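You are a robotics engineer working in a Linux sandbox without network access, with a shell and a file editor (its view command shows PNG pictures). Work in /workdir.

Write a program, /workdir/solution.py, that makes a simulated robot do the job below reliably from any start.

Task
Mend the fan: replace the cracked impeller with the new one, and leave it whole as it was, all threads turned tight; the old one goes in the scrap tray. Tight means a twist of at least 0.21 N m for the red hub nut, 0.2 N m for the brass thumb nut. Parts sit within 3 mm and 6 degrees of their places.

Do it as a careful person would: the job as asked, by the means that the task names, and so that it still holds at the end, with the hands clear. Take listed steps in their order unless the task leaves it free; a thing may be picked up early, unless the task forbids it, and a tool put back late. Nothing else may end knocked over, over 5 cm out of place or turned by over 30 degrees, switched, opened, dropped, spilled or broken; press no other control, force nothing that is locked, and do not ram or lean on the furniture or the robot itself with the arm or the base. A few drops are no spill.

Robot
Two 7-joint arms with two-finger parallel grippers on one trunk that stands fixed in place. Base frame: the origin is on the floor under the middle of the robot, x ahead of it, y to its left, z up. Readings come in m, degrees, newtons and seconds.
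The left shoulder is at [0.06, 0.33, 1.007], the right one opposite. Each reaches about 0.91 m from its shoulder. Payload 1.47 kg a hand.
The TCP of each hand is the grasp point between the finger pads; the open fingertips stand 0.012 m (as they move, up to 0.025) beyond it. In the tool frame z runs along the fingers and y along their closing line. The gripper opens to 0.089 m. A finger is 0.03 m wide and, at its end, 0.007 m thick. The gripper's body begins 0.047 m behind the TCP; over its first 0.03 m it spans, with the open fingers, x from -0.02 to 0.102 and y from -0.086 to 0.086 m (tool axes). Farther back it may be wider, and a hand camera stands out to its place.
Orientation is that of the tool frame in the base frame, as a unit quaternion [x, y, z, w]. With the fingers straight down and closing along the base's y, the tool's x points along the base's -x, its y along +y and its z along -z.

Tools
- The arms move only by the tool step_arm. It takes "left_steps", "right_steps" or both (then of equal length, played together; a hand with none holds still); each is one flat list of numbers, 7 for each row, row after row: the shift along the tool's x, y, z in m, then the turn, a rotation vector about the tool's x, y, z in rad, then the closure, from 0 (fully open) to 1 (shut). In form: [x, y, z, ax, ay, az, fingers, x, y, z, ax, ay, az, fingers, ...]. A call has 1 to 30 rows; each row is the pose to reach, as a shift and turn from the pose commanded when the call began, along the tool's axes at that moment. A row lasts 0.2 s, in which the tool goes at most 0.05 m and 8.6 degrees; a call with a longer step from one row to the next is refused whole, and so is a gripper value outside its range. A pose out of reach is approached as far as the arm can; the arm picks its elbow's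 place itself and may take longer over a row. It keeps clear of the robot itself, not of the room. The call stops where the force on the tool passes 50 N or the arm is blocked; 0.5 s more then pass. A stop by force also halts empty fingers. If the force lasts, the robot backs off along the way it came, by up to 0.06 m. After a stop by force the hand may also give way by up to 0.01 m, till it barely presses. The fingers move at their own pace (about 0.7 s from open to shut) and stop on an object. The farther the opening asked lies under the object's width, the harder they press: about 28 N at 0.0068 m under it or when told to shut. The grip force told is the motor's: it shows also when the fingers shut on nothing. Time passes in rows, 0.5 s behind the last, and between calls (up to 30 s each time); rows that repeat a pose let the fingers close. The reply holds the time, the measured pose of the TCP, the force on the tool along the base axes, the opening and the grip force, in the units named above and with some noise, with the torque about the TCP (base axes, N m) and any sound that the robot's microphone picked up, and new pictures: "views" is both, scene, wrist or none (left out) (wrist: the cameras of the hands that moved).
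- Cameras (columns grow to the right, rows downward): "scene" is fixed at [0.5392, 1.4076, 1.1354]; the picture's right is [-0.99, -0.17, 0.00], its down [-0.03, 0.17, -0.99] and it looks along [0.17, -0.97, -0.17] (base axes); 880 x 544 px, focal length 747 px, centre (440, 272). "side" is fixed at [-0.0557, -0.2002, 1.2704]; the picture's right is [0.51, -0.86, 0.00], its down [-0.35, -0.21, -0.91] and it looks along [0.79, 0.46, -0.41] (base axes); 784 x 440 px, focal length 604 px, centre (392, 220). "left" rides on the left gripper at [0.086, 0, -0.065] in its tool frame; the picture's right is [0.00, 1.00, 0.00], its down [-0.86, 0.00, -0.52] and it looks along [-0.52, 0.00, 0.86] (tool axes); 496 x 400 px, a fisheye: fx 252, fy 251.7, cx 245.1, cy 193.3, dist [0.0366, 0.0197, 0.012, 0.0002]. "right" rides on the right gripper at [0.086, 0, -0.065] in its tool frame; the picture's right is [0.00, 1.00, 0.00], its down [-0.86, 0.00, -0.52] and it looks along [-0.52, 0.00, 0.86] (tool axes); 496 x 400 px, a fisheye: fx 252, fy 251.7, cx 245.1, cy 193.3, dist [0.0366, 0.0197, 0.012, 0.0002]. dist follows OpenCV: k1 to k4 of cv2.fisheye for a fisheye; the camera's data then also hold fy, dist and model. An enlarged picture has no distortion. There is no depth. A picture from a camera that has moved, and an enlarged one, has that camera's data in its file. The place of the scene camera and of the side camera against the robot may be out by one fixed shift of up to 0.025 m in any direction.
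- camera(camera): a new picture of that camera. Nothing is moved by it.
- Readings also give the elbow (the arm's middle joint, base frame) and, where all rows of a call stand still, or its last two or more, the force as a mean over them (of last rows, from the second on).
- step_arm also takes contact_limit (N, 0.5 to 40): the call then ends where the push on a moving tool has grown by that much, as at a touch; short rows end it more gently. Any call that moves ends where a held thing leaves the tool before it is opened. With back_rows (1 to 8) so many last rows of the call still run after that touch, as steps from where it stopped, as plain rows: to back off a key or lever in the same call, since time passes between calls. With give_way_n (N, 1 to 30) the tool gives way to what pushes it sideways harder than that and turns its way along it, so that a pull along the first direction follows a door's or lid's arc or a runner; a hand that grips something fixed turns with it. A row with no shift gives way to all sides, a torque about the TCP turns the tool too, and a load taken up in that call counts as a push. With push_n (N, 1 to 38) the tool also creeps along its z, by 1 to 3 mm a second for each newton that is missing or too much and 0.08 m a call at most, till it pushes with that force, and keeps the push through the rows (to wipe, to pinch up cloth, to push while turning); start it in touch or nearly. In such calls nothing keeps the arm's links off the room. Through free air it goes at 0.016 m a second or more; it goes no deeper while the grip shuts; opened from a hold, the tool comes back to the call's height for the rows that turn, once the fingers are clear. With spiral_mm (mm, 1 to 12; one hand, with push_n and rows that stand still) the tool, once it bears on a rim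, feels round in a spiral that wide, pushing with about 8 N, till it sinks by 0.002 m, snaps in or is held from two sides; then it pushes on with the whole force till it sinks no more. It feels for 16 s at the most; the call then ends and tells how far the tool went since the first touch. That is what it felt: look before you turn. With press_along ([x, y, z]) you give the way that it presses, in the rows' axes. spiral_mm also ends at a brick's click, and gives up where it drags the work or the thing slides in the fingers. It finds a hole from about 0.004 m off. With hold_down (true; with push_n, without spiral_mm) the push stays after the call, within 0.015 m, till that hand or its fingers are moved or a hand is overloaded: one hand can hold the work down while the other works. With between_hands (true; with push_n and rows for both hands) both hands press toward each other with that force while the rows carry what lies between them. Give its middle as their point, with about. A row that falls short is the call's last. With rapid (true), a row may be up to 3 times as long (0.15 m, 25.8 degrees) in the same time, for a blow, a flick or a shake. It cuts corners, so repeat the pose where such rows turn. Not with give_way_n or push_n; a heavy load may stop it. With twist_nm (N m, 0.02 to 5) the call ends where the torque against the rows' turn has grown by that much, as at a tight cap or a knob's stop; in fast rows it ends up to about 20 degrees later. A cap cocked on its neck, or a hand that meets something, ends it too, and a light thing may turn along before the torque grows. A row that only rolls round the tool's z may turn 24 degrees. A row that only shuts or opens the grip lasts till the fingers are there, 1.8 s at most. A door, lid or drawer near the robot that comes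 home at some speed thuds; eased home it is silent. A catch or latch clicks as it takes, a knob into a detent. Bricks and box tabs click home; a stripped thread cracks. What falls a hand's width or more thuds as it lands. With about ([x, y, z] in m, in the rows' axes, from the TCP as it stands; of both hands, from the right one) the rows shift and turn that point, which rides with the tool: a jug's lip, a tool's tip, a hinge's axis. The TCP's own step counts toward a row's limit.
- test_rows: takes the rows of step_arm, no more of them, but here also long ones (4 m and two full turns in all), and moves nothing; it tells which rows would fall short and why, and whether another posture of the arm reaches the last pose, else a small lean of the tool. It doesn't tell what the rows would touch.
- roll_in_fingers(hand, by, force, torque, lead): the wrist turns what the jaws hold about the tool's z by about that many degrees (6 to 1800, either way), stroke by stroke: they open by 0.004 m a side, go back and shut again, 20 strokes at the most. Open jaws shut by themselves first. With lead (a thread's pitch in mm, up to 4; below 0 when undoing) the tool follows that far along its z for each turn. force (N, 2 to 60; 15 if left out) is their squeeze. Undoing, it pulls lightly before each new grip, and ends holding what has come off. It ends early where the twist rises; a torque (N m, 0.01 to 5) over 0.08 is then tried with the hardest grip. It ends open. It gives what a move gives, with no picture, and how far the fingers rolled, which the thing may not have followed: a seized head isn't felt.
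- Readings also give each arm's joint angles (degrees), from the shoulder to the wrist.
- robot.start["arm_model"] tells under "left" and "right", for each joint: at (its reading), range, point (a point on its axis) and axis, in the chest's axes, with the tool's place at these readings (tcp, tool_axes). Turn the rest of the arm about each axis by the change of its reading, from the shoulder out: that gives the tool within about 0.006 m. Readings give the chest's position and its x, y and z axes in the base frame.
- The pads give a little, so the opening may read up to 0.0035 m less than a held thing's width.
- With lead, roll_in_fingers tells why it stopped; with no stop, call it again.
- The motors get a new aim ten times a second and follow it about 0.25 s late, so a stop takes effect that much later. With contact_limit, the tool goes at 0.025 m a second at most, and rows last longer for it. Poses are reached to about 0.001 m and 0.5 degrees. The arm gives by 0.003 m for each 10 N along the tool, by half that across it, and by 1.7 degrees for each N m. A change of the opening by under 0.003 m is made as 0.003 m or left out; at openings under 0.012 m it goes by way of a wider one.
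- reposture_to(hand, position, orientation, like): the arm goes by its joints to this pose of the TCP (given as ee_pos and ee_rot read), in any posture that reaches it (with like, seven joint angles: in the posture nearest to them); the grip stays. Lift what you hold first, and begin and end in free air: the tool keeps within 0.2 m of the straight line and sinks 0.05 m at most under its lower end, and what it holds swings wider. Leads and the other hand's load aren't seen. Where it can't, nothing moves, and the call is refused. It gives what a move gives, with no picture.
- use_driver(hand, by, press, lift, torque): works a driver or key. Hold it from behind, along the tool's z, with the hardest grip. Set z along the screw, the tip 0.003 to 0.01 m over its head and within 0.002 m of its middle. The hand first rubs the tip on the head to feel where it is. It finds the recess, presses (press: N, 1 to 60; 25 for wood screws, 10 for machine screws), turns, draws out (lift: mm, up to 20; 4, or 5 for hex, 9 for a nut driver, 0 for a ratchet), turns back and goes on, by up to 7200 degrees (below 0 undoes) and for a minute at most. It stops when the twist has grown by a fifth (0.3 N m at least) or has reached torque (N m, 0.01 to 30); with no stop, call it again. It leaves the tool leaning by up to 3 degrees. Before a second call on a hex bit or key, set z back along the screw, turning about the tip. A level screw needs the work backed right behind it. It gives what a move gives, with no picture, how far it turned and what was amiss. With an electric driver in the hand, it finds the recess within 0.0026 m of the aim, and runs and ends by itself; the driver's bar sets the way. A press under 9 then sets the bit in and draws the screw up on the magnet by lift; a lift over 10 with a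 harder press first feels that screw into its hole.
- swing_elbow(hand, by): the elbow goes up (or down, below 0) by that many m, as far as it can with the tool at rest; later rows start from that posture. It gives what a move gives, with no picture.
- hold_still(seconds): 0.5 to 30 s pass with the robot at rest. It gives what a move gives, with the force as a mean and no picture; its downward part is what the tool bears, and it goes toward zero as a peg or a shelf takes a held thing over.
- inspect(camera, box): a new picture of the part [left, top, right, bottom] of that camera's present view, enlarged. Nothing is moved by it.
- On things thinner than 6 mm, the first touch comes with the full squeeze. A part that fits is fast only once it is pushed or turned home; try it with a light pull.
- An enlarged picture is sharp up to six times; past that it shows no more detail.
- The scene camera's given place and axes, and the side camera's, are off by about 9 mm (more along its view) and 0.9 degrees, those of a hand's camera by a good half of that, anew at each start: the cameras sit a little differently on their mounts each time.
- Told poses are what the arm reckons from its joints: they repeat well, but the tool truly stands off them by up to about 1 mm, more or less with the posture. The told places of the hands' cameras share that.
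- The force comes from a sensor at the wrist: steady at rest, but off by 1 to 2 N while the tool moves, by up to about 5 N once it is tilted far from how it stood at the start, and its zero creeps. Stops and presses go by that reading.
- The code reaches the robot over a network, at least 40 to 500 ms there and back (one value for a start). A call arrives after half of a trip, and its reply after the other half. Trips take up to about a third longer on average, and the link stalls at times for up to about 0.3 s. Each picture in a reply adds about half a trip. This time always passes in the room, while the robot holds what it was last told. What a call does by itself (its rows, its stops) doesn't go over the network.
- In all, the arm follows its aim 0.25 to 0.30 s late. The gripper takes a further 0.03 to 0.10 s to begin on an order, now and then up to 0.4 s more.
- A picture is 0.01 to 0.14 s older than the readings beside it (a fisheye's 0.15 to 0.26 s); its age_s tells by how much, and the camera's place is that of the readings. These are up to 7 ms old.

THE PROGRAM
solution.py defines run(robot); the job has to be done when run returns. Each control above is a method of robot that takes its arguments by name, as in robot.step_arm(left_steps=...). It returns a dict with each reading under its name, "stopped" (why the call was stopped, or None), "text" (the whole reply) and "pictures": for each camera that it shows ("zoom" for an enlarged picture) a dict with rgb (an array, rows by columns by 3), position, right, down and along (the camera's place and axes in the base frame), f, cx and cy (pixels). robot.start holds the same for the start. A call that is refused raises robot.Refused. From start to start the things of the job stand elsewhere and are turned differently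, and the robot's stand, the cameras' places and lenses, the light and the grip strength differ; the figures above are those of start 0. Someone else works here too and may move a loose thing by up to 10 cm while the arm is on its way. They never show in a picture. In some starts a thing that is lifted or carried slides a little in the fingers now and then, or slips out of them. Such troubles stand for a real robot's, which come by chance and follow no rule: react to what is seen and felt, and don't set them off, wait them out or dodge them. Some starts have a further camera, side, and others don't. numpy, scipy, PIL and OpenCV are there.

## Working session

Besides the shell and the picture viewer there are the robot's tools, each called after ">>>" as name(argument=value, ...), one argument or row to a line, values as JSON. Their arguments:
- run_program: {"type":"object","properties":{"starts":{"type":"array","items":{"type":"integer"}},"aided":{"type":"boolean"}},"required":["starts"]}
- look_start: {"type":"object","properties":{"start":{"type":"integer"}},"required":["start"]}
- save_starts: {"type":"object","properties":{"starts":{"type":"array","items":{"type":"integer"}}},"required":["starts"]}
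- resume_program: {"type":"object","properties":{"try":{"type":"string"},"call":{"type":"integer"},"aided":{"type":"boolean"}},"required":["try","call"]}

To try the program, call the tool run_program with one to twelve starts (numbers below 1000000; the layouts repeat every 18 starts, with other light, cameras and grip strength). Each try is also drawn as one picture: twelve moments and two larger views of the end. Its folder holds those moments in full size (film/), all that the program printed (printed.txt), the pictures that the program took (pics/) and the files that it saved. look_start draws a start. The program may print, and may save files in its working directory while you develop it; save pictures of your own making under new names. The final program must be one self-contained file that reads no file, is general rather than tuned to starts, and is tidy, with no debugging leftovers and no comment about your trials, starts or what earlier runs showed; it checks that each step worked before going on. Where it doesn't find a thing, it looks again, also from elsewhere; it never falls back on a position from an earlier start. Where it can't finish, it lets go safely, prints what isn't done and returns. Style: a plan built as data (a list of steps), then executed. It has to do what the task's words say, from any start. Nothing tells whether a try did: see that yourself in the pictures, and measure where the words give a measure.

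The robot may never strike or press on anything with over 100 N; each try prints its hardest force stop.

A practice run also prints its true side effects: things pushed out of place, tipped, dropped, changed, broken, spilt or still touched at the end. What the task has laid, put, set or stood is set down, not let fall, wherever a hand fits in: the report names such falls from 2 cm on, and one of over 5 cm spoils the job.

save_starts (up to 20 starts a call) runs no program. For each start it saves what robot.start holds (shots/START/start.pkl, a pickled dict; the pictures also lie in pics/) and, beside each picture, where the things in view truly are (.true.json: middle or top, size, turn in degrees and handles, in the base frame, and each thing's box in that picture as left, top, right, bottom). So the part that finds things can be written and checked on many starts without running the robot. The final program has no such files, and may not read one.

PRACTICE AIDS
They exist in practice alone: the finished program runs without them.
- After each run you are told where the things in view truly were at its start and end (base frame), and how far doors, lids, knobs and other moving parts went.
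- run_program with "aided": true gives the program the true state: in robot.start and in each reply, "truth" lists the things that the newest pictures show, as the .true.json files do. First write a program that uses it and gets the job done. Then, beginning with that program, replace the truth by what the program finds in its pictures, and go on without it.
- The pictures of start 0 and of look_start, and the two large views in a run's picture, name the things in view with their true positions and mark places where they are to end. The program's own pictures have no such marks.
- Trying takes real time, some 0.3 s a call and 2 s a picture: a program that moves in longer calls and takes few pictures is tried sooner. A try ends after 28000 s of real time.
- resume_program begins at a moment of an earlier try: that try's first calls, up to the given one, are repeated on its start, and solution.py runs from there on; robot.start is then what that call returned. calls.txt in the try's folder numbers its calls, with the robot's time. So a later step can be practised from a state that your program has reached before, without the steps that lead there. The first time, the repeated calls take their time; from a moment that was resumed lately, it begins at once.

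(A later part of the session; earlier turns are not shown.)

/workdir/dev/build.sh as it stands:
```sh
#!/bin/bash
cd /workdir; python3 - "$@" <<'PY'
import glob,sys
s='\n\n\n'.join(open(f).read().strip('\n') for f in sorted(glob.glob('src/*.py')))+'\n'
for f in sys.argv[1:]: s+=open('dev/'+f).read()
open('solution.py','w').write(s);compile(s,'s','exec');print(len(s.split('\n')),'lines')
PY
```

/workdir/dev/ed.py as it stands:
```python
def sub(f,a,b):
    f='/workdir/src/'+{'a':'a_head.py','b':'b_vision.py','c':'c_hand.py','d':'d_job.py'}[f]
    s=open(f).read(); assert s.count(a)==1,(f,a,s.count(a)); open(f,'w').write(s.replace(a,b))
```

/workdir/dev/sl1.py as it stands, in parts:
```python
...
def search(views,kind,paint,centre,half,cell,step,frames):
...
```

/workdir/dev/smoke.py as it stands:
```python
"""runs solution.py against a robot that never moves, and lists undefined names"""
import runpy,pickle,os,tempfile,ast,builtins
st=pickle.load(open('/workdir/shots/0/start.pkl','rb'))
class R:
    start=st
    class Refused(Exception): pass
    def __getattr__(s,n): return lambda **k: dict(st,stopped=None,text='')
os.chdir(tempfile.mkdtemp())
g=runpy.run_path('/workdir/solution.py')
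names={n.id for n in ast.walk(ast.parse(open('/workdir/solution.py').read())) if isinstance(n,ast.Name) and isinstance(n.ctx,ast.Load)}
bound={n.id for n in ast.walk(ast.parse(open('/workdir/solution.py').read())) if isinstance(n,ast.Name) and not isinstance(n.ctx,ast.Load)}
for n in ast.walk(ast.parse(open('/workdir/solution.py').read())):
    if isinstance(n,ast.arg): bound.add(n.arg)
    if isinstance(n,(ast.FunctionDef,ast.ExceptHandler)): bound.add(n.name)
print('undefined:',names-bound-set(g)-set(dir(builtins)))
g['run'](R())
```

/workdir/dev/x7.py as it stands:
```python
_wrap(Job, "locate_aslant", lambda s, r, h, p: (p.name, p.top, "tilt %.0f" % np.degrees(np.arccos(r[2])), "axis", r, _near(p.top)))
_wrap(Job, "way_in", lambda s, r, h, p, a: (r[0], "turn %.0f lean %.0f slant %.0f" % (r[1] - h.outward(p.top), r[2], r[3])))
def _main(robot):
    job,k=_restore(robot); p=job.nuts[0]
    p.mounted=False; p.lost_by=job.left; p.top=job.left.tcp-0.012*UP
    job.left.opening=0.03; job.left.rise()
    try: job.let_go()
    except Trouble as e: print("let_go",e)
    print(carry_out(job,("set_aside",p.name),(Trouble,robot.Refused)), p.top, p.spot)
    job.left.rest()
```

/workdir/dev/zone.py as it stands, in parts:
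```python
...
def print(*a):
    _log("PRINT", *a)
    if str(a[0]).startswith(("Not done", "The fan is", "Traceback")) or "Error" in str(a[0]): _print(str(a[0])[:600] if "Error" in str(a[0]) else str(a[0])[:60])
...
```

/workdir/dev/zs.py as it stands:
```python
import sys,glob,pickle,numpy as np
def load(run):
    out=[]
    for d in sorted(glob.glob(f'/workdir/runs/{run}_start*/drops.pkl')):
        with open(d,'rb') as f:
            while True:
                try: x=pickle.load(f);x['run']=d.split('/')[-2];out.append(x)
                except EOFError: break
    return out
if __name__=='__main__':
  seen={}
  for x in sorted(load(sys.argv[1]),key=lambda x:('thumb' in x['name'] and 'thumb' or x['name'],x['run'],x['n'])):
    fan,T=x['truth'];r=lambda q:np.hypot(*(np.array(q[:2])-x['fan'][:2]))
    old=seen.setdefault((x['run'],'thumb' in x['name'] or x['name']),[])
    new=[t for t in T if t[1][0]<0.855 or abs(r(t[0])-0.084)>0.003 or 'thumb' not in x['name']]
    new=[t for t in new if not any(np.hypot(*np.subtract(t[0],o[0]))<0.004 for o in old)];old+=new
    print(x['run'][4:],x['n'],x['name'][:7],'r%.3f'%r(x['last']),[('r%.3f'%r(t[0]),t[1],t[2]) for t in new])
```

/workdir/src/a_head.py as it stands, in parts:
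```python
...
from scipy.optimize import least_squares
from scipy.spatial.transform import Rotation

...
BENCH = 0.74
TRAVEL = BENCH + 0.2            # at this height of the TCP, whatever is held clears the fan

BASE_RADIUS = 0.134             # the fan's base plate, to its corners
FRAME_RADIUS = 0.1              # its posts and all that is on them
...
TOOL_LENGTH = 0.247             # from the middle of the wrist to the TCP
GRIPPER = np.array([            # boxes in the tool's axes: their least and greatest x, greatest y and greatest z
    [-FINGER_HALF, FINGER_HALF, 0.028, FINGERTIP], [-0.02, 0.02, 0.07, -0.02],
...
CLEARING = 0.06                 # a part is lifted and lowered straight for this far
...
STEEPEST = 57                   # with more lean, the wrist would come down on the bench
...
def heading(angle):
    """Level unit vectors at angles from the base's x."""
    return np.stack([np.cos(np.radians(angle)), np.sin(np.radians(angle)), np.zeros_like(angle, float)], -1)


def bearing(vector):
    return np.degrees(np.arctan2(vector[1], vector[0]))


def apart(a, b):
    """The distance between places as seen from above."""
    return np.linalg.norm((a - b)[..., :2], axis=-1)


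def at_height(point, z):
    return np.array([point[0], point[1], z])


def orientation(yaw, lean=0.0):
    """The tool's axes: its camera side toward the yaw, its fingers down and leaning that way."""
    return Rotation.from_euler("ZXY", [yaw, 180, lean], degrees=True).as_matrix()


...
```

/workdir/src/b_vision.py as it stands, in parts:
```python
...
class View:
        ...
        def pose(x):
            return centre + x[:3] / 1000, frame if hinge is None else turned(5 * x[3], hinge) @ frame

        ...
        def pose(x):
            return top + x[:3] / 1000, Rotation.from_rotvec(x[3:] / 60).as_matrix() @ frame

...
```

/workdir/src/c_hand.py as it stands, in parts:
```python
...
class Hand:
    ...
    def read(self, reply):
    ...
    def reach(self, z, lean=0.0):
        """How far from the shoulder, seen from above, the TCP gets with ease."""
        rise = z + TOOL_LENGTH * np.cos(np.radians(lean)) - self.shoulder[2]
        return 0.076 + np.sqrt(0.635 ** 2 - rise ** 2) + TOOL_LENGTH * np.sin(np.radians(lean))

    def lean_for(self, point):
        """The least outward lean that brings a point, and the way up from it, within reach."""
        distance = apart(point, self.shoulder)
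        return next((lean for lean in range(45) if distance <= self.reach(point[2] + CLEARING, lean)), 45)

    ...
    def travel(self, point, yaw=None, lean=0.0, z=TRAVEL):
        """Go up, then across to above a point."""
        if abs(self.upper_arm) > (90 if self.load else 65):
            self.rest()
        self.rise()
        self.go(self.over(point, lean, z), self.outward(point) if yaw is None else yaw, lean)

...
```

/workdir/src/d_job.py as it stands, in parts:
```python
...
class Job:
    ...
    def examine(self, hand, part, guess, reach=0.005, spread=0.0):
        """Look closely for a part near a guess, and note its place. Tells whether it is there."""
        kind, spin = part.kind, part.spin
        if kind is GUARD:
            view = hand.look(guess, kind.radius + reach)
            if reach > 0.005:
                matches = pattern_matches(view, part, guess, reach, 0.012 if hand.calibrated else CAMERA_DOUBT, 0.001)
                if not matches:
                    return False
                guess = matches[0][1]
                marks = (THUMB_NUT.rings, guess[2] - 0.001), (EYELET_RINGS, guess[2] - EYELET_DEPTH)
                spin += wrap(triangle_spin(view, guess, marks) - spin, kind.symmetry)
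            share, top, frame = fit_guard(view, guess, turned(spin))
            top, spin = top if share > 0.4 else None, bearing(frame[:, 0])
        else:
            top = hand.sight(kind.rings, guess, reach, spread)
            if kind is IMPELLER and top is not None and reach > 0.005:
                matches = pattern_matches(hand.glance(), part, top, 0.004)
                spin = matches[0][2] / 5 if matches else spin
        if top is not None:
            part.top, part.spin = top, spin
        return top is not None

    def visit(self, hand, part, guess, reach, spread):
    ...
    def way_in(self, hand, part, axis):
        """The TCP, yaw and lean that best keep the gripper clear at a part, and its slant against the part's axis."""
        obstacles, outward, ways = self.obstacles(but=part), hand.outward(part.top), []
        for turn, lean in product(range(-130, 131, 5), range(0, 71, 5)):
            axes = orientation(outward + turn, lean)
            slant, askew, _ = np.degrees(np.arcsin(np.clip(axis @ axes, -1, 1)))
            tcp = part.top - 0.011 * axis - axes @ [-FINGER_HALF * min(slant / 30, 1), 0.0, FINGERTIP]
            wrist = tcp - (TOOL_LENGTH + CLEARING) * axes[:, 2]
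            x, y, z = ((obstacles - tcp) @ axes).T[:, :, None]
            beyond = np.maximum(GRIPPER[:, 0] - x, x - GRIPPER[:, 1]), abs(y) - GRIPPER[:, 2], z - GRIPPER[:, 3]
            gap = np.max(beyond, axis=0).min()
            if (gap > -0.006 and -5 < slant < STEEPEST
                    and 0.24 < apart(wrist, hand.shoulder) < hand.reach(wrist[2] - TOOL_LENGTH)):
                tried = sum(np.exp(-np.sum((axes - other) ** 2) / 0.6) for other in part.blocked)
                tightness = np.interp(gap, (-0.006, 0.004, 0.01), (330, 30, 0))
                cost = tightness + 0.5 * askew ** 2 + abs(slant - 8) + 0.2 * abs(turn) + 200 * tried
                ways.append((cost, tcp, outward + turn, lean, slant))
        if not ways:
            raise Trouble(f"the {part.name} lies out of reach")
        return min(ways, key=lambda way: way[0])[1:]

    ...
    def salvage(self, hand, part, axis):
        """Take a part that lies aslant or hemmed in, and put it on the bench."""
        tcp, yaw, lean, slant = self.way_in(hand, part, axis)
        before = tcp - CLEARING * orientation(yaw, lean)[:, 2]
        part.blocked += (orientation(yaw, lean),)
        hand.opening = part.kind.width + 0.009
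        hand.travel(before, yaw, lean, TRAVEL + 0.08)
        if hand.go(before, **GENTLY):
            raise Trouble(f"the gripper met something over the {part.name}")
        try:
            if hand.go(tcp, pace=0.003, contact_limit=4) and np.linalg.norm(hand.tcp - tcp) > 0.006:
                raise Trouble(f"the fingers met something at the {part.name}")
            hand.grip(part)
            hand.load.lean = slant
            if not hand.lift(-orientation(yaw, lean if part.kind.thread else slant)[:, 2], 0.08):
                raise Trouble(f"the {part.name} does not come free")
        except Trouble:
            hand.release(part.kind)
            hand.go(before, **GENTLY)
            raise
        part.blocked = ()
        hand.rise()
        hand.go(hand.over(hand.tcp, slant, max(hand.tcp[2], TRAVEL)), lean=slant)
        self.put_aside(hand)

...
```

```bash
cd /workdir && dev/build.sh >/dev/null && python3 - <<'EOF'
import re,glob,numpy as np,solution as S
sh=np.array([0.06,0.33,1.007]);out=[]
for f in sorted(glob.glob('runs/03[6-9]*/log.txt')):
    fan=spin=None;L=open(f).read().split('\n')
    if '039' in f: fan,spin=np.array([0.629,0.119,0.74]),26
    for i,l in enumerate(L):
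        m=re.search(r'settle_fan \[(.*?)\] (\S+)',l)
        if m: fan,spin=np.array(m[1].split(),float),float(m[2])
        m=re.search(r'way_in \[(.*?)\] turn (\S+) lean (\S+)',l)
        if m:
            tcp=np.array(m[1].split(),float);yaw=S.bearing(tcp-sh)+float(m[2]);ax=S.orientation(yaw,float(m[3]))
            c=S.heading(np.arange(0,360,6));P=np.vstack([fan+0.074*c+0.08*S.UP]+[fan+0.084*S.heading(spin+120.*k)+0.135*S.UP for k in range(3)]+[fan+0.073*c+0.118*S.UP,fan+0.018*c+0.136*S.UP])
            W=tcp-0.247*ax[:,2];d=(sh-W)/np.linalg.norm(sh-W);t=np.maximum((P-W)@d,0)
            out.append((round(float(np.linalg.norm(P-W-t[:,None]*d,axis=1).min()),3),f[5:16],l.split()[0],m[2],m[3]))
for o in sorted(out)[:16]: print(o)
print(len(out))
EOF
```

```text
(0.063, '039_start13', '490', '-50', '50')
(0.066, '039_start13', '285', '-50', '50')
(0.07, '039_start13', '83', '-50', '50')
(0.105, '039_start13', '207', '-40', '35')
(0.114, '039_start13', '364', '-25', '30')
(0.121, '039_start13', '126', '5', '55')
(0.124, '036_start9/', '1098', '-110', '50')
(0.133, '037_start7/', '1032', '110', '45')
(0.139, '037_start4/', '911', '75', '70')
(0.14, '037_start4/', '959', '75', '70')
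(0.142, '037_start7/', '187', '-45', '5')
(0.143, '037_start4/', '1009', '60', '50')
(0.146, '037_start7/', '789', '115', '40')
(0.148, '036_start9/', '111', '-45', '0')
(0.149, '038_start0/', '140', '30', '70')
(0.149, '039_start13', '404', '25', '30')
115
```

```bash
cd /workdir/dev && cat > edit10.py <<'EOF'
from ed import sub
sub('a','''GRIPPER = np.array([ ''','''FOREARM_RADIUS = 0.115          # with its bend and its joints
GRIPPER = np.array([ ''')
sub('a','''TRAVEL = BENCH + 0.2            # at this height of the TCP, whatever is held clears the fan
''','''TRAVEL = BENCH + 0.2            # at this height of the TCP, whatever is held clears the fan
OVERHEAD = BENCH + 0.28         # and at this one, the gripper clears whatever has fallen on the fan
''')
sub('c','''    def lean_for(self, point):''','''    def reaches(self, tcp, axes):
        wrist = tcp - TOOL_LENGTH * axes[:, 2]
        return 0.24 < apart(wrist, self.shoulder) < self.reach(wrist[2] - TOOL_LENGTH)

    def gap(self, tcp, axes, points):
        """How far the gripper and the forearm stay from points, with the tool at a pose."""
        x, y, z = ((points - tcp) @ axes).T[:, :, None]
        beyond = np.maximum(GRIPPER[:, 0] - x, x - GRIPPER[:, 1]), abs(y) - GRIPPER[:, 2], z - GRIPPER[:, 3]
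        arm = np.linspace(tcp - TOOL_LENGTH * axes[:, 2], self.shoulder, 15)
        return min(np.max(beyond, axis=0).min(), cdist(points, arm).min() - FOREARM_RADIUS)

    def lean_for(self, point):''')
sub('a','''from scipy.spatial.transform''','''from scipy.spatial.distance import cdist
from scipy.spatial.transform''')
sub('d','''that best keep the gripper clear at a part, and its slant against the part's axis."""''','''that best keep the arm clear at a part, and the slant against the part's axis."""''')
sub('d','''            wrist = tcp - (TOOL_LENGTH + CLEARING) * axes[:, 2]
            x, y, z = ((obstacles - tcp) @ axes).T[:, :, None]
            beyond = np.maximum(GRIPPER[:, 0] - x, x - GRIPPER[:, 1]), abs(y) - GRIPPER[:, 2], z - GRIPPER[:, 3]
            gap = np.max(beyond, axis=0).min()
            if (gap > -0.006 and -5 < slant < STEEPEST
                    and 0.24 < apart(wrist, hand.shoulder) < hand.reach(wrist[2] - TOOL_LENGTH)):
''','''            gap, path = hand.gap(tcp, axes, obstacles), (at_height(tcp - CLEARING * axes[:, 2], OVERHEAD), tcp)
            if gap > -0.006 and -5 < slant < STEEPEST and all(hand.reaches(place, axes) for place in path):
''')
sub('d','''hand.travel(before, yaw, lean, TRAVEL + 0.08)''','''hand.travel(before, yaw, lean, OVERHEAD)''')
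sub('d','''        if top is not None:
            part.top, part.spin = top, spin
        return top is not None
''','''        if top is None:
            return False
        if apart(top, part.top) > 0.008:
            part.blocked = ()
        part.top, part.spin = top, spin
        return True
''')
EOF
python3 edit10.py && ./build.sh; cat wi.py | head -30; grep -n "self.examine(\|self.visit(" ../src/d_job.py | cut -c1-150
```

```text
1382 lines
import sys,time;sys.path[:0]=['/workdir/dev','/workdir']
import zs,numpy as np
from solution import *
np.set_printoptions(precision=3,suppress=True)
for x in zs.load('034')+zs.load('035'):
    name=x['name'];T=x['truth'][1]
    if not T or name=='guard': continue
    t=min(T,key=lambda t:np.hypot(*(x['last'][:2]-t[0])))
    hand=Hand.__new__(Hand);hand.shoulder=np.array([0.06,0.33,1.007])
    import unittest.mock as m
    with m.patch('solution.Hand'): job=Job(None)
    job.settle_fan(x['fan'],x['spin']);job.new.top=None
    part=job.parts[name];part.top=np.r_[t[0],t[1][0]+part.kind.height]
    r=apart(part.top,job.fan)
    if r>0.17: continue
    if 'thumb' not in name:
        for p in job.nuts+[job.guard]: p.top=None
    if 'impeller' in name:
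        for p in (job.hub_nut,job.cracked):
            if p is not part: p.top=None
    t0=time.time()
    try:
        tcp,yaw,lean,slant=job.way_in(hand,part,UP);axes=orientation(yaw,lean)
        X,y,z=((job.obstacles(part)-tcp)@axes).T[:,:,None]
        gap=np.max((np.maximum(GRIPPER[:,0]-X,X-GRIPPER[:,1]),abs(y)-GRIPPER[:,2],z-GRIPPER[:,3]),axis=0).min()
        o='turn %4.0f lean %d gap %.3f'%(yaw-hand.outward(part.top),lean,gap)
    except Trouble as e: o='none'
    print(x['run'][4:],name[:6],'r %.3f z %.3f side %4.0f'%(r,part.top[2]-BENCH,wrap(bearing(part.top-job.fan)-hand.outward(job.fan))),o)
67:        return self.examine(hand, part, guess, reach, spread)
86:        if self.visit(hand, part, last, 0.012, kind.thread if part.mounted else 0.0):
97:                if self.visit(hand, part, guess, 0.02, 0.008) or self.tip_over(hand, part, guess):
119:        return self.visit(hand, part, at_height(middle + 0.02 * push, BENCH + kind.height), 0.02, 0.0)
145:                            and self.visit(hand, part, home + kind.thread * UP, 0.012, 0.008)
310:        if not (met or self.examine(hand, part, part.top)):
475:            if not self.examine(hand, part, at_height(part.top, free), spread=kind.thread):
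537:        seen = self.examine(hand, part, top, spread=0.004) if kind.thread else self.visit(hand, part, top, 0.012, 0.0)
544:        return (self.examine(hand, part, at_height(part.top, part.kind.seat), spread=part.kind.thread)
```

```bash
cd /workdir && python3 dev/wi.py 2>&1 | awk '{print}' | head -40; python3 dev/mkres.py 038_start0 70 dev/x7.py
```

```text
start0 first  r 0.051 z 0.135 side   -2 turn    0 lean 15 gap 0.009
start0 second r 0.099 z 0.021 side -154 turn   40 lean 45 gap 0.012
start1 first  r 0.147 z 0.010 side  -80 turn  -45 lean 5 gap 0.011
start1 second r 0.155 z 0.015 side  114 turn   75 lean 5 gap 0.011
start12 first  r 0.068 z 0.135 side   61 turn    0 lean 0 gap 0.006
start12 second r 0.068 z 0.135 side   61 turn    0 lean 0 gap 0.006
start12 third  r 0.054 z 0.015 side  134 none
start13 first  r 0.064 z 0.135 side   31 turn  -65 lean 5 gap 0.005
start13 second r 0.163 z 0.015 side -174 turn  -55 lean 10 gap 0.011
start13 third  r 0.160 z 0.015 side  175 turn  -65 lean 10 gap 0.008
start14 first  r 0.046 z 0.135 side   25 turn   20 lean 10 gap 0.009
start14 second r 0.117 z 0.021 side  100 turn  -50 lean 55 gap 0.010
start14 third  r 0.046 z 0.135 side   25 turn   20 lean 10 gap 0.009
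start15 first  r 0.122 z 0.021 side  -80 turn  100 lean 35 gap 0.010
start15 second r 0.048 z 0.021 side  132 none
start15 third  r 0.140 z 0.015 side -142 turn   25 lean 45 gap 0.010
start16 first  r 0.061 z 0.135 side  107 turn    0 lean 0 gap 0.006
start16 second r 0.061 z 0.135 side  107 turn    0 lean 0 gap 0.006
start16 third  r 0.055 z 0.135 side  -92 turn  -35 lean 5 gap 0.005
start2 second r 0.037 z 0.135 side  120 turn  115 lean 20 gap 0.008
start4 second r 0.158 z 0.015 side   86 turn   -5 lean 10 gap 0.010
start5 first  r 0.084 z 0.135 side  -82 none
start5 second r 0.112 z 0.013 side  -79 turn  115 lean 55 gap 0.006
start5 third  r 0.136 z 0.015 side -113 turn  -95 lean 0 gap 0.012
start7 first  r 0.169 z 0.015 side  -37 turn    0 lean 15 gap 0.010
start7 second r 0.150 z 0.015 side  134 turn  105 lean 0 gap 0.012
start7 third  r 0.150 z 0.015 side  134 turn  120 lean 0 gap 0.008
start8 first  r 0.081 z 0.150 side  141 turn    0 lean 0 gap 0.004
start8 second r 0.111 z 0.013 side  131 turn  -65 lean 55 gap 0.006
start8 third  r 0.124 z 0.021 side  152 turn  -35 lean 50 gap 0.015
start0 hub nu r 0.129 z 0.014 side -100 turn -105 lean 0 gap 0.010
start0 cracke r 0.139 z 0.026 side  -63 turn   80 lean 50 gap 0.012
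start10 hub nu r 0.129 z 0.015 side   78 turn -115 lean 45 gap 0.011
start10 cracke r 0.125 z 0.004 side  -44 turn   95 lean 45 gap 0.011
start11 hub nu r 0.051 z 0.072 side -153 turn   35 lean 35 gap -0.000
start15 hub nu r 0.095 z 0.019 side   22 turn   20 lean 5 gap -0.003
start17 hub nu r 0.060 z 0.021 side    4 none
start17 new im r 0.149 z 0.028 side -143 turn   75 lean 10 gap 0.014
start2 hub nu r 0.058 z 0.066 side  143 turn  -40 lean 30 gap -0.006
start2 cracke r 0.165 z 0.028 side  153 turn    0 lean 10 gap 0.021
1475 lines
state at 44 ('unscrew', 'first thumb nut')
```

>>> resume_program(
  try="038_start0",
  call=149,
  aided=true,
)

```text
start 0: the program ran to its end; ended at 361 s after 40 calls; force stops 0; side effects: none; picture: runs/040_start0/film.png
truly, at the start (base frame, m): fan motor middle [0.667, 0.301, 0.806], turned -47.0 degrees; new impeller middle [0.599, 0.026, 0.754], turned -100.0 degrees; fan guard middle [0.673, 0.307, 0.866], turned -47.0 degrees; red hub nut middle [0.667, 0.301, 0.835], turned -47.0 degrees; brass thumb nut middle [0.729, 0.358, 0.867], turned -47.0 degrees; brass thumb nut middle [0.587, 0.326, 0.867], turned -47.0 degrees; brass thumb nut middle [0.685, 0.219, 0.867], turned -47.0 degrees; cracked impeller middle [0.667, 0.301, 0.814], turned -47.0 degrees; scrap top [0.786, -0.045, 0.744], turned -90.0 degrees; scrap tray middle [0.786, -0.045, 0.755], turned -90.0 degrees
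truly, at the end (base frame, m): fan motor middle [0.667, 0.301, 0.806], turned -47.0 degrees; new impeller middle [0.599, 0.026, 0.754], turned -100.0 degrees; fan guard middle [0.674, 0.307, 0.866], turned -47.0 degrees; red hub nut middle [0.667, 0.301, 0.835], turned -47.0 degrees; brass thumb nut middle [0.565, -0.176, 0.747], turned -122.0 degrees; brass thumb nut middle [0.587, 0.326, 0.867], turned -47.0 degrees; brass thumb nut middle [0.686, 0.219, 0.867], turned -47.0 degrees; cracked impeller middle [0.667, 0.301, 0.814], turned -47.0 degrees; scrap top [0.786, -0.045, 0.744], turned -90.0 degrees; yellow lead middle [0.632, -0.439, 0.743]
True [ 0.5654 -0.1757  0.755 ] [ 0.565 -0.175  0.74 ]
```

```bash
cd /workdir && dev/build.sh && python3 dev/smoke.py | tail -1 | cut -c1-80; awk 'length>120{print FILENAME": "FNR}' solution.py; python3 - <<'EOF'
import ast,re
s=open('solution.py').read();t=ast.parse(s)
names=set()
for n in ast.walk(t):
    if isinstance(n,(ast.FunctionDef,ast.ClassDef)): names.add(n.name)
for n in t.body:
    if isinstance(n,ast.Assign):
        for x in ast.walk(n.targets[0]):
            if isinstance(x,ast.Name): names.add(x.id)
    if isinstance(n,(ast.Import,ast.ImportFrom)): names|={a.asname or a.name for a in n.names}
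print('used once:',[k for k in names if len(re.findall(r'\b'+k+r'\b',s))<2])
print(re.findall(r'.*\b(?:open|truth|pickle|debug|trial|starts?\b \d).*',s))
EOF
cp solution.py dev/solution_v2.py; rm -rf dev/src_v2; cp -r src dev/src_v2; md5sum solution.py
```

```text
1382 lines
Not done: survey; tune camera; look closer; draw fan near; make room; unscrew fi
used once: []
['        self.opening = self.width', '        return [*shift, *turn, float(np.clip(1 - self.opening / FULL_OPENING, 0, 1))]', '    def fingers(self, opening):', '        self.opening = opening', '        self.opening = kind.width + 0.009', '        self.opening = 0.0', '        hand.opening = part.kind.width + 0.012', '        hand.opening = 0.0', '        """Bring the open fingers round a part."""', '        hand.opening = part.kind.width + 0.009', '        """After a trouble: put down what is held, open the fingers, get clear and look for what has fallen."""', '            hand.fingers(max(hand.opening, hand.width + 0.01))', '        """Lower whatever is still held till it bears, open the fingers and get clear."""']
7ac40e21e66340a5cf5e3655a4afe9b5  solution.py
```

>>> run_program(
  starts=[1020,1021,1022,1023,1024,1025,1026,1027,1028,1029,1030,1031],
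)

```text
start 1020: the program ran to its end; ended at 1186 s after 602 calls; force stops 0; side effects: none; picture: runs/041_start1020/film.png
truly, at the start (base frame, m): fan motor middle [0.69, 0.063, 0.806], turned -97.0 degrees; new impeller middle [0.537, -0.244, 0.754], turned -44.0 degrees; fan guard middle [0.699, 0.062, 0.866], turned -97.0 degrees; red hub nut middle [0.69, 0.063, 0.835], turned -97.0 degrees; brass thumb nut middle [0.773, 0.053, 0.867], turned -97.0 degrees; brass thumb nut middle [0.657, 0.14, 0.867], turned -97.0 degrees; brass thumb nut middle [0.64, -0.004, 0.867], turned -97.0 degrees; cracked impeller middle [0.69, 0.063, 0.814], turned -97.0 degrees; scrap top [0.736, -0.245, 0.744], turned -90.0 degrees
truly, at the end (base frame, m): fan motor middle [0.687, 0.064, 0.806], turned -93.0 degrees; new impeller middle [0.687, 0.064, 0.814], turned -18.0 degrees; fan guard middle [0.697, 0.063, 0.866], turned -93.0 degrees; red hub nut middle [0.687, 0.064, 0.835], turned -157.0 degrees; brass thumb nut middle [0.771, 0.06, 0.867], turned -36.0 degrees; brass thumb nut middle [0.649, 0.139, 0.867], turned -151.0 degrees; brass thumb nut middle [0.642, -0.007, 0.867], turned 176.0 degrees; cracked impeller middle [0.739, -0.243, 0.758], turned -79.0 degrees; scrap top [0.736, -0.245, 0.744], turned -90.0 degrees; yellow lead middle [0.582, -0.64, 0.743]
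put on new impeller: the new impeller is no longer where it was
The hub nut bears 0.32 N m.
The first thumb nut bears 0.30 N m.
The second thumb nut bears 0.31 N m.
The third thumb nut bears 0.31 N m.
The fan is mended.

start 1021: the program ran to its end; ended at 1313 s after 615 calls; force stops 0; side effects: none; picture: runs/041_start1021/film.png
truly, at the start (base frame, m): fan motor middle [0.656, 0.119, 0.806], turned -65.0 degrees; new impeller middle [0.462, -0.16, 0.754], turned 65.0 degrees; fan guard middle [0.664, 0.123, 0.866], turned -65.0 degrees; red hub nut middle [0.656, 0.119, 0.835], turned -65.0 degrees; brass thumb nut middle [0.732, 0.155, 0.867], turned -65.0 degrees; brass thumb nut middle [0.587, 0.167, 0.867], turned -65.0 degrees; brass thumb nut middle [0.649, 0.035, 0.867], turned -65.0 degrees; cracked impeller middle [0.656, 0.119, 0.814], turned -65.0 degrees; scrap top [0.686, -0.245, 0.744], turned -90.0 degrees
truly, at the end (base frame, m): fan motor middle [0.655, 0.117, 0.806], turned -62.0 degrees; new impeller middle [0.655, 0.117, 0.814], turned 81.0 degrees; fan guard middle [0.663, 0.12, 0.866], turned -62.0 degrees; red hub nut middle [0.655, 0.117, 0.835], turned -116.0 degrees; brass thumb nut middle [0.729, 0.157, 0.867], turned -118.0 degrees; brass thumb nut middle [0.584, 0.162, 0.867], turned -114.0 degrees; brass thumb nut middle [0.652, 0.033, 0.867], turned -134.0 degrees; cracked impeller middle [0.69, -0.242, 0.758], turned -42.0 degrees; scrap top [0.686, -0.245, 0.744], turned -90.0 degrees; yellow lead middle [0.532, -0.64, 0.743]; yellow plug middle [0.66, -0.61, 0.748], turned -90.0 degrees
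put on new impeller: the new impeller is no longer where it was
The hub nut bears 0.40 N m.
The first thumb nut bears 0.31 N m.
The second thumb nut bears 0.31 N m.
The third thumb nut bears 0.31 N m.
push fan back: the left arm does not reach [0.656 0.119 0.889]
The fan is mended.

start 1022: the program ran to its end; ended at 1049 s after 531 calls; force stops 0; side effects: none; picture: runs/041_start1022/film.png
truly, at the start (base frame, m): fan motor middle [0.615, 0.126, 0.806], turned -138.0 degrees; new impeller middle [0.507, -0.1, 0.754], turned -2.0 degrees; fan guard middle [0.621, 0.119, 0.866], turned -138.0 degrees; red hub nut middle [0.615, 0.126, 0.835], turned -138.0 degrees; brass thumb nut middle [0.672, 0.063, 0.867], turned -138.0 degrees; brass thumb nut middle [0.641, 0.206, 0.867], turned -138.0 degrees; brass thumb nut middle [0.533, 0.108, 0.867], turned -138.0 degrees; cracked impeller middle [0.616, 0.126, 0.814], turned -138.0 degrees; scrap top [0.461, -0.296, 0.744], turned -16.0 degrees; scrap tray middle [0.461, -0.296, 0.755], turned -16.0 degrees
truly, at the end (base frame, m): fan motor middle [0.615, 0.126, 0.806], turned -138.0 degrees; new impeller middle [0.615, 0.125, 0.814], turned 6.0 degrees; fan guard middle [0.621, 0.12, 0.866], turned -138.0 degrees; red hub nut middle [0.615, 0.126, 0.835], turned 155.0 degrees; brass thumb nut middle [0.672, 0.063, 0.867], turned 147.0 degrees; brass thumb nut middle [0.641, 0.206, 0.867], turned 163.0 degrees; brass thumb nut middle [0.533, 0.108, 0.867], turned 148.0 degrees; cracked impeller middle [0.463, -0.297, 0.758], turned -178.0 degrees; scrap top [0.461, -0.296, 0.744], turned -16.0 degrees; yellow lead middle [0.482, -0.64, 0.743]; yellow plug middle [0.61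, -0.61, 0.748], turned -90.0 degrees; scrap tray middle [0.461, -0.296, 0.755], turned -16.0 degrees; yellow plug middle [0.61, -0.67, 0.748], turned -90.0 degrees
The hub nut bears 0.36 N m.
The first thumb nut bears 0.29 N m.
The second thumb nut bears 0.29 N m.
The third thumb nut bears 0.29 N m.
The fan is mended.

start 1023: the program ran to its end; ended at 1275 s after 517 calls; force stops 0; side effects: none; picture: runs/041_start1023/film.png
truly, at the start (base frame, m): fan motor middle [0.626, 0.197, 0.806], turned -133.0 degrees; new impeller middle [0.478, -0.053, 0.754], turned 39.0 degrees; fan guard middle [0.632, 0.191, 0.866], turned -133.0 degrees; red hub nut middle [0.626, 0.197, 0.835], turned -133.0 degrees; brass thumb nut middle [0.687, 0.139, 0.867], turned -133.0 degrees; brass thumb nut middle [0.645, 0.278, 0.867], turned -133.0 degrees; brass thumb nut middle [0.545, 0.172, 0.867], turned -133.0 degrees; cracked impeller middle [0.626, 0.197, 0.814], turned -133.0 degrees; scrap top [0.686, -0.095, 0.744], turned -90.0 degrees
truly, at the end (base frame, m): fan motor middle [0.625, 0.197, 0.806], turned -133.0 degrees; new impeller middle [0.625, 0.197, 0.814], turned 81.0 degrees; fan guard middle [0.632, 0.19, 0.866], turned -133.0 degrees; red hub nut middle [0.625, 0.197, 0.835], turned 154.0 degrees; brass thumb nut middle [0.687, 0.139, 0.867], turned 141.0 degrees; brass thumb nut middle [0.644, 0.279, 0.867], turned 171.0 degrees; brass thumb nut middle [0.545, 0.172, 0.867], turned 152.0 degrees; cracked impeller middle [0.689, -0.094, 0.758], turned -153.0 degrees; scrap top [0.686, -0.095, 0.744], turned -90.0 degrees; yellow lead middle [0.532, -0.49, 0.743]; yellow plug middle [0.66, -0.52, 0.748], turned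 -90.0 degrees; yellow plug middle [0.66, -0.46, 0.748], turned -90.0 degrees
The hub nut bears 0.40 N m.
The first thumb nut bears 0.33 N m.
The second thumb nut bears 0.34 N m.
The third thumb nut bears 0.33 N m.
The fan is mended.

start 1024: the program ran to its end; ended at 1167 s after 549 calls; force stops 0; side effects: none; picture: runs/041_start1024/film.png
truly, at the start (base frame, m): fan motor middle [0.626, 0.063, 0.806], turned -80.0 degrees; new impeller middle [0.43, -0.166, 0.754], turned 2.0 degrees; fan guard middle [0.634, 0.065, 0.866], turned -80.0 degrees; red hub nut middle [0.626, 0.063, 0.835], turned -80.0 degrees; brass thumb nut middle [0.708, 0.078, 0.867], turned -80.0 degrees; brass thumb nut middle [0.571, 0.127, 0.867], turned -80.0 degrees; brass thumb nut middle [0.597, -0.016, 0.867], turned -80.0 degrees; cracked impeller middle [0.626, 0.063, 0.814], turned -80.0 degrees; scrap top [0.636, -0.195, 0.744], turned -90.0 degrees; scrap tray middle [0.636, -0.195, 0.755], turned -90.0 degrees
truly, at the end (base frame, m): fan motor middle [0.623, 0.063, 0.806], turned -78.0 degrees; new impeller middle [0.623, 0.063, 0.814], turned -6.0 degrees; fan guard middle [0.632, 0.066, 0.866], turned -78.0 degrees; red hub nut middle [0.623, 0.063, 0.835], turned -160.0 degrees; brass thumb nut middle [0.705, 0.081, 0.867], turned -150.0 degrees; brass thumb nut middle [0.567, 0.125, 0.867], turned -146.0 degrees; brass thumb nut middle [0.598, -0.017, 0.867], turned -142.0 degrees; cracked impeller middle [0.639, -0.193, 0.758], turned -87.0 degrees; scrap top [0.636, -0.195, 0.744], turned -90.0 degrees; yellow lead middle [0.482, -0.59, 0.743]; yellow plug middle [0.61, -0.56, 0.748], turned -90.0 degrees; yellow plug middle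 [0.61, -0.62, 0.748], turned -90.0 degrees
The hub nut bears 0.39 N m.
The first thumb nut bears 0.29 N m.
The second thumb nut bears 0.30 N m.
The third thumb nut bears 0.34 N m.
The fan is mended.

start 1025: the program ran to its end; ended at 1133 s after 498 calls; force stops 0; side effects: none; picture: runs/041_start1025/film.png
truly, at the start (base frame, m): fan motor middle [0.62, 0.321, 0.806], turned -86.0 degrees; new impeller middle [0.449, 0.058, 0.754], turned -158.0 degrees; fan guard middle [0.629, 0.322, 0.866], turned -86.0 degrees; red hub nut middle [0.62, 0.321, 0.835], turned -86.0 degrees; brass thumb nut middle [0.704, 0.327, 0.867], turned -86.0 degrees; brass thumb nut middle [0.573, 0.391, 0.867], turned -86.0 degrees; brass thumb nut middle [0.583, 0.246, 0.867], turned -86.0 degrees; cracked impeller middle [0.62, 0.321, 0.814], turned -86.0 degrees; scrap top [0.636, -0.045, 0.744], turned -90.0 degrees; scrap tray middle [0.636, -0.045, 0.755], turned -90.0 degrees
truly, at the end (base frame, m): fan motor middle [0.62, 0.321, 0.806], turned -86.0 degrees; new impeller middle [0.621, 0.321, 0.814], turned -159.0 degrees; fan guard middle [0.629, 0.322, 0.866], turned -86.0 degrees; red hub nut middle [0.62, 0.321, 0.835], turned -156.0 degrees; brass thumb nut middle [0.704, 0.327, 0.867], turned -172.0 degrees; brass thumb nut middle [0.573, 0.391, 0.867], turned -142.0 degrees; brass thumb nut middle [0.583, 0.246, 0.867], turned -150.0 degrees; cracked impeller middle [0.639, -0.044, 0.758], turned -116.0 degrees; scrap top [0.636, -0.045, 0.744], turned -90.0 degrees; yellow lead middle [0.482, -0.44, 0.743]; yellow plug middle [0.61, -0.47, 0.748], turned -90.0 degrees; yellow plug middle [0.61, -0.41, 0.748], turned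 -90.0 degrees
The hub nut bears 0.34 N m.
The first thumb nut bears 0.30 N m.
The second thumb nut bears 0.29 N m.
The third thumb nut bears 0.30 N m.
The fan is mended.

start 1026: the program ran to its end; ended at 1188 s after 517 calls; force stops 0; side effects: none; picture: runs/041_start1026/film.png
truly, at the start (base frame, m): fan motor middle [0.667, 0.301, 0.806], turned -47.0 degrees; new impeller middle [0.599, 0.026, 0.754], turned -100.0 degrees; fan guard middle [0.673, 0.307, 0.866], turned -47.0 degrees; red hub nut middle [0.667, 0.301, 0.835], turned -47.0 degrees; brass thumb nut middle [0.729, 0.358, 0.867], turned -47.0 degrees; brass thumb nut middle [0.587, 0.326, 0.867], turned -47.0 degrees; brass thumb nut middle [0.685, 0.219, 0.867], turned -47.0 degrees; cracked impeller middle [0.667, 0.301, 0.814], turned -47.0 degrees; scrap top [0.786, -0.045, 0.744], turned -90.0 degrees
truly, at the end (base frame, m): fan motor middle [0.666, 0.301, 0.806], turned -47.0 degrees; new impeller middle [0.666, 0.301, 0.814], turned -49.0 degrees; fan guard middle [0.674, 0.306, 0.866], turned -47.0 degrees; red hub nut middle [0.666, 0.301, 0.835], turned -113.0 degrees; brass thumb nut middle [0.728, 0.358, 0.867], turned -95.0 degrees; brass thumb nut middle [0.586, 0.326, 0.867], turned 160.0 degrees; brass thumb nut middle [0.685, 0.219, 0.867], turned -114.0 degrees; cracked impeller middle [0.789, -0.044, 0.758], turned -77.0 degrees; scrap top [0.786, -0.045, 0.744], turned -90.0 degrees; yellow lead middle [0.632, -0.439, 0.743]
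The hub nut bears 0.33 N m.
The first thumb nut bears 0.32 N m.
put on second thumb nut: the second thumb nut is no longer where it was
The second thumb nut bears 0.30 N m.
The third thumb nut bears 0.32 N m.
The fan is mended.

start 1027: the program ran to its end; ended at 1087 s after 547 calls; force stops 0; side effects: none; picture: runs/041_start1027/film.png
truly, at the start (base frame, m): fan motor middle [0.689, 0.177, 0.806], turned -103.0 degrees; new impeller middle [0.546, -0.194, 0.754], turned -110.0 degrees; fan guard middle [0.697, 0.175, 0.866], turned -103.0 degrees; red hub nut middle [0.689, 0.177, 0.835], turned -103.0 degrees; brass thumb nut middle [0.771, 0.158, 0.867], turned -103.0 degrees; brass thumb nut middle [0.664, 0.257, 0.867], turned -103.0 degrees; brass thumb nut middle [0.632, 0.115, 0.867], turned -103.0 degrees; cracked impeller middle [0.689, 0.177, 0.814], turned -103.0 degrees; scrap top [0.736, -0.145, 0.744], turned -90.0 degrees
truly, at the end (base frame, m): fan motor middle [0.688, 0.176, 0.806], turned -101.0 degrees; new impeller middle [0.688, 0.176, 0.814], turned -102.0 degrees; fan guard middle [0.697, 0.175, 0.866], turned -101.0 degrees; red hub nut middle [0.688, 0.176, 0.835], turned -169.0 degrees; brass thumb nut middle [0.77, 0.16, 0.867], turned -172.0 degrees; brass thumb nut middle [0.661, 0.256, 0.867], turned -165.0 degrees; brass thumb nut middle [0.633, 0.113, 0.867], turned -163.0 degrees; cracked impeller middle [0.74, -0.143, 0.758], turned -121.0 degrees; scrap top [0.736, -0.145, 0.744], turned -90.0 degrees; yellow lead middle [0.582, -0.54, 0.743]; yellow plug middle [0.71, -0.51, 0.748], turned -90.0 degrees; yellow plug middle [0.71, -0.57, 0.748], turned -90.0 degrees
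The hub nut bears 0.37 N m.
The first thumb nut bears 0.29 N m.
The second thumb nut bears 0.34 N m.
The third thumb nut bears 0.31 N m.
The fan is mended.

start 1028: the program ran to its end; ended at 1225 s after 597 calls; force stops 0; side effects: none; picture: runs/041_start1028/film.png
truly, at the start (base frame, m): fan motor middle [0.63, 0.06, 0.806], turned -137.0 degrees; new impeller middle [0.492, -0.209, 0.754], turned -5.0 degrees; fan guard middle [0.636, 0.054, 0.866], turned -137.0 degrees; red hub nut middle [0.63, 0.06, 0.835], turned -137.0 degrees; brass thumb nut middle [0.688, -0.001, 0.867], turned -137.0 degrees; brass thumb nut middle [0.655, 0.141, 0.867], turned -137.0 degrees; brass thumb nut middle [0.548, 0.041, 0.867], turned -137.0 degrees; cracked impeller middle [0.631, 0.061, 0.814], turned -137.0 degrees; scrap top [0.686, -0.245, 0.744], turned -90.0 degrees
truly, at the end (base frame, m): fan motor middle [0.627, 0.059, 0.806], turned -141.0 degrees; new impeller middle [0.627, 0.059, 0.814], turned 2.0 degrees; fan guard middle [0.633, 0.052, 0.866], turned -142.0 degrees; red hub nut middle [0.627, 0.059, 0.835], turned 148.0 degrees; brass thumb nut middle [0.68, -0.007, 0.867], turned 155.0 degrees; brass thumb nut middle [0.658, 0.137, 0.867], turned 156.0 degrees; brass thumb nut middle [0.544, 0.046, 0.867], turned 164.0 degrees; cracked impeller middle [0.689, -0.244, 0.758], turned -111.0 degrees; scrap top [0.686, -0.245, 0.744], turned -90.0 degrees; yellow lead middle [0.532, -0.64, 0.743]; yellow plug middle [0.66, -0.61, 0.748], turned -90.0 degrees
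The hub nut bears 0.30 N m.
The first thumb nut bears 0.31 N m.
The second thumb nut bears 0.34 N m.
The third thumb nut bears 0.30 N m.
The fan is mended.

start 1029: the program ran to its end; ended at 1347 s after 670 calls; force stops 0; side effects: none; picture: runs/041_start1029/film.png
truly, at the start (base frame, m): fan motor middle [0.593, 0.296, 0.806], turned -31.0 degrees; new impeller middle [0.49, 0.002, 0.754], turned 26.0 degrees; fan guard middle [0.597, 0.303, 0.866], turned -31.0 degrees; red hub nut middle [0.593, 0.296, 0.835], turned -31.0 degrees; brass thumb nut middle [0.636, 0.368, 0.867], turned -31.0 degrees; brass thumb nut middle [0.509, 0.298, 0.867], turned -31.0 degrees; brass thumb nut middle [0.633, 0.222, 0.867], turned -31.0 degrees; cracked impeller middle [0.592, 0.296, 0.814], turned -31.0 degrees; scrap top [0.716, -0.043, 0.744], turned 131.0 degrees; scrap tray middle [0.716, -0.043, 0.755], turned 131.0 degrees
truly, at the end (base frame, m): fan motor middle [0.592, 0.296, 0.806], turned -31.0 degrees; new impeller middle [0.592, 0.295, 0.814], turned 41.0 degrees; fan guard middle [0.597, 0.303, 0.866], turned -32.0 degrees; red hub nut middle [0.592, 0.296, 0.835], turned -101.0 degrees; brass thumb nut middle [0.636, 0.368, 0.867], turned -87.0 degrees; brass thumb nut middle [0.508, 0.298, 0.867], turned -94.0 degrees; brass thumb nut middle [0.632, 0.222, 0.867], turned 121.0 degrees; cracked impeller middle [0.718, -0.043, 0.758], turned -62.0 degrees; scrap top [0.716, -0.043, 0.744], turned 131.0 degrees; yellow lead middle [0.532, -0.54, 0.743]; yellow plug middle [0.66, -0.51, 0.748], turned -90.0 degrees; yellow plug middle [0.66, -0.57, 0.748], turned -90.0 degrees
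set aside third thumb nut: the third thumb nut slipped out of the fingers
The hub nut bears 0.40 N m.
put on guard: the guard is no longer where it was
put on guard: the guard slipped out of the fingers
put on guard: the guard slipped out of the fingers
The first thumb nut bears 0.29 N m.
The second thumb nut bears 0.32 N m.
The third thumb nut bears 0.31 N m.
The fan is mended.

start 1030: the program ran to its end; ended at 1308 s after 537 calls; force stops 0; side effects: none; picture: runs/041_start1030/film.png
truly, at the start (base frame, m): fan motor middle [0.704, 0.178, 0.806], turned -103.0 degrees; new impeller middle [0.488, 0.097, 0.754], turned 66.0 degrees; fan guard middle [0.713, 0.176, 0.866], turned -103.0 degrees; red hub nut middle [0.704, 0.178, 0.835], turned -103.0 degrees; brass thumb nut middle [0.786, 0.16, 0.867], turned -103.0 degrees; brass thumb nut middle [0.679, 0.258, 0.867], turned -103.0 degrees; brass thumb nut middle [0.647, 0.116, 0.867], turned -103.0 degrees; cracked impeller middle [0.704, 0.178, 0.814], turned -103.0 degrees; scrap top [0.578, -0.136, 0.744], turned 24.0 degrees; scrap tray middle [0.578, -0.136, 0.755], turned 24.0 degrees
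truly, at the end (base frame, m): fan motor middle [0.704, 0.183, 0.806], turned -100.0 degrees; new impeller middle [0.703, 0.183, 0.814], turned 116.0 degrees; fan guard middle [0.713, 0.181, 0.866], turned -99.0 degrees; red hub nut middle [0.704, 0.183, 0.835], turned -168.0 degrees; brass thumb nut middle [0.786, 0.169, 0.867], turned -159.0 degrees; brass thumb nut middle [0.674, 0.262, 0.867], turned -156.0 degrees; brass thumb nut middle [0.65, 0.118, 0.867], turned -156.0 degrees; cracked impeller middle [0.581, -0.137, 0.758], turned -129.0 degrees; scrap top [0.578, -0.136, 0.744], turned 24.0 degrees; yellow lead middle [0.532, -0.49, 0.743]; yellow plug middle [0.66, -0.52, 0.748], turned -90.0 degrees; yellow plug middle [0.66, -0.46, 0.748], turned -90.0 degrees
The hub nut bears 0.37 N m.
The first thumb nut bears 0.31 N m.
The second thumb nut bears 0.32 N m.
The third thumb nut bears 0.32 N m.
push fan back: the left arm does not reach [0.705 0.177 0.889]
The fan is mended.

start 1031: the program ran to its end; ended at 1107 s after 508 calls; force stops 0; side effects: none; picture: runs/041_start1031/film.png
truly, at the start (base frame, m): fan motor middle [0.515, 0.201, 0.806], turned -67.0 degrees; new impeller middle [0.369, -0.061, 0.754], turned 108.0 degrees; fan guard middle [0.524, 0.204, 0.866], turned -67.0 degrees; red hub nut middle [0.515, 0.201, 0.835], turned -67.0 degrees; brass thumb nut middle [0.593, 0.233, 0.867], turned -67.0 degrees; brass thumb nut middle [0.449, 0.252, 0.867], turned -67.0 degrees; brass thumb nut middle [0.505, 0.117, 0.867], turned -67.0 degrees; cracked impeller middle [0.515, 0.201, 0.814], turned -67.0 degrees; scrap top [0.586, -0.145, 0.744], turned -90.0 degrees; scrap tray middle [0.586, -0.145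, 0.755], turned -90.0 degrees
truly, at the end (base frame, m): fan motor middle [0.515, 0.201, 0.806], turned -67.0 degrees; new impeller middle [0.515, 0.201, 0.814], turned 149.0 degrees; fan guard middle [0.523, 0.205, 0.866], turned -67.0 degrees; red hub nut middle [0.515, 0.201, 0.835], turned -132.0 degrees; brass thumb nut middle [0.593, 0.233, 0.867], turned -134.0 degrees; brass thumb nut middle [0.448, 0.252, 0.867], turned -128.0 degrees; brass thumb nut middle [0.504, 0.118, 0.867], turned -117.0 degrees; cracked impeller middle [0.589, -0.145, 0.758], turned -87.0 degrees; scrap top [0.586, -0.145, 0.744], turned -90.0 degrees; yellow plug middle [0.56, -0.51, 0.748], turned -90.0 degrees; yellow lead middle [0.432, -0.54, 0.743]; yellow plug middle [0.56, -0.57, 0.748], turned -90.0 degrees
The hub nut bears 0.31 N m.
The first thumb nut bears 0.31 N m.
The second thumb nut bears 0.29 N m.
The third thumb nut bears 0.30 N m.
The fan is mended.
```

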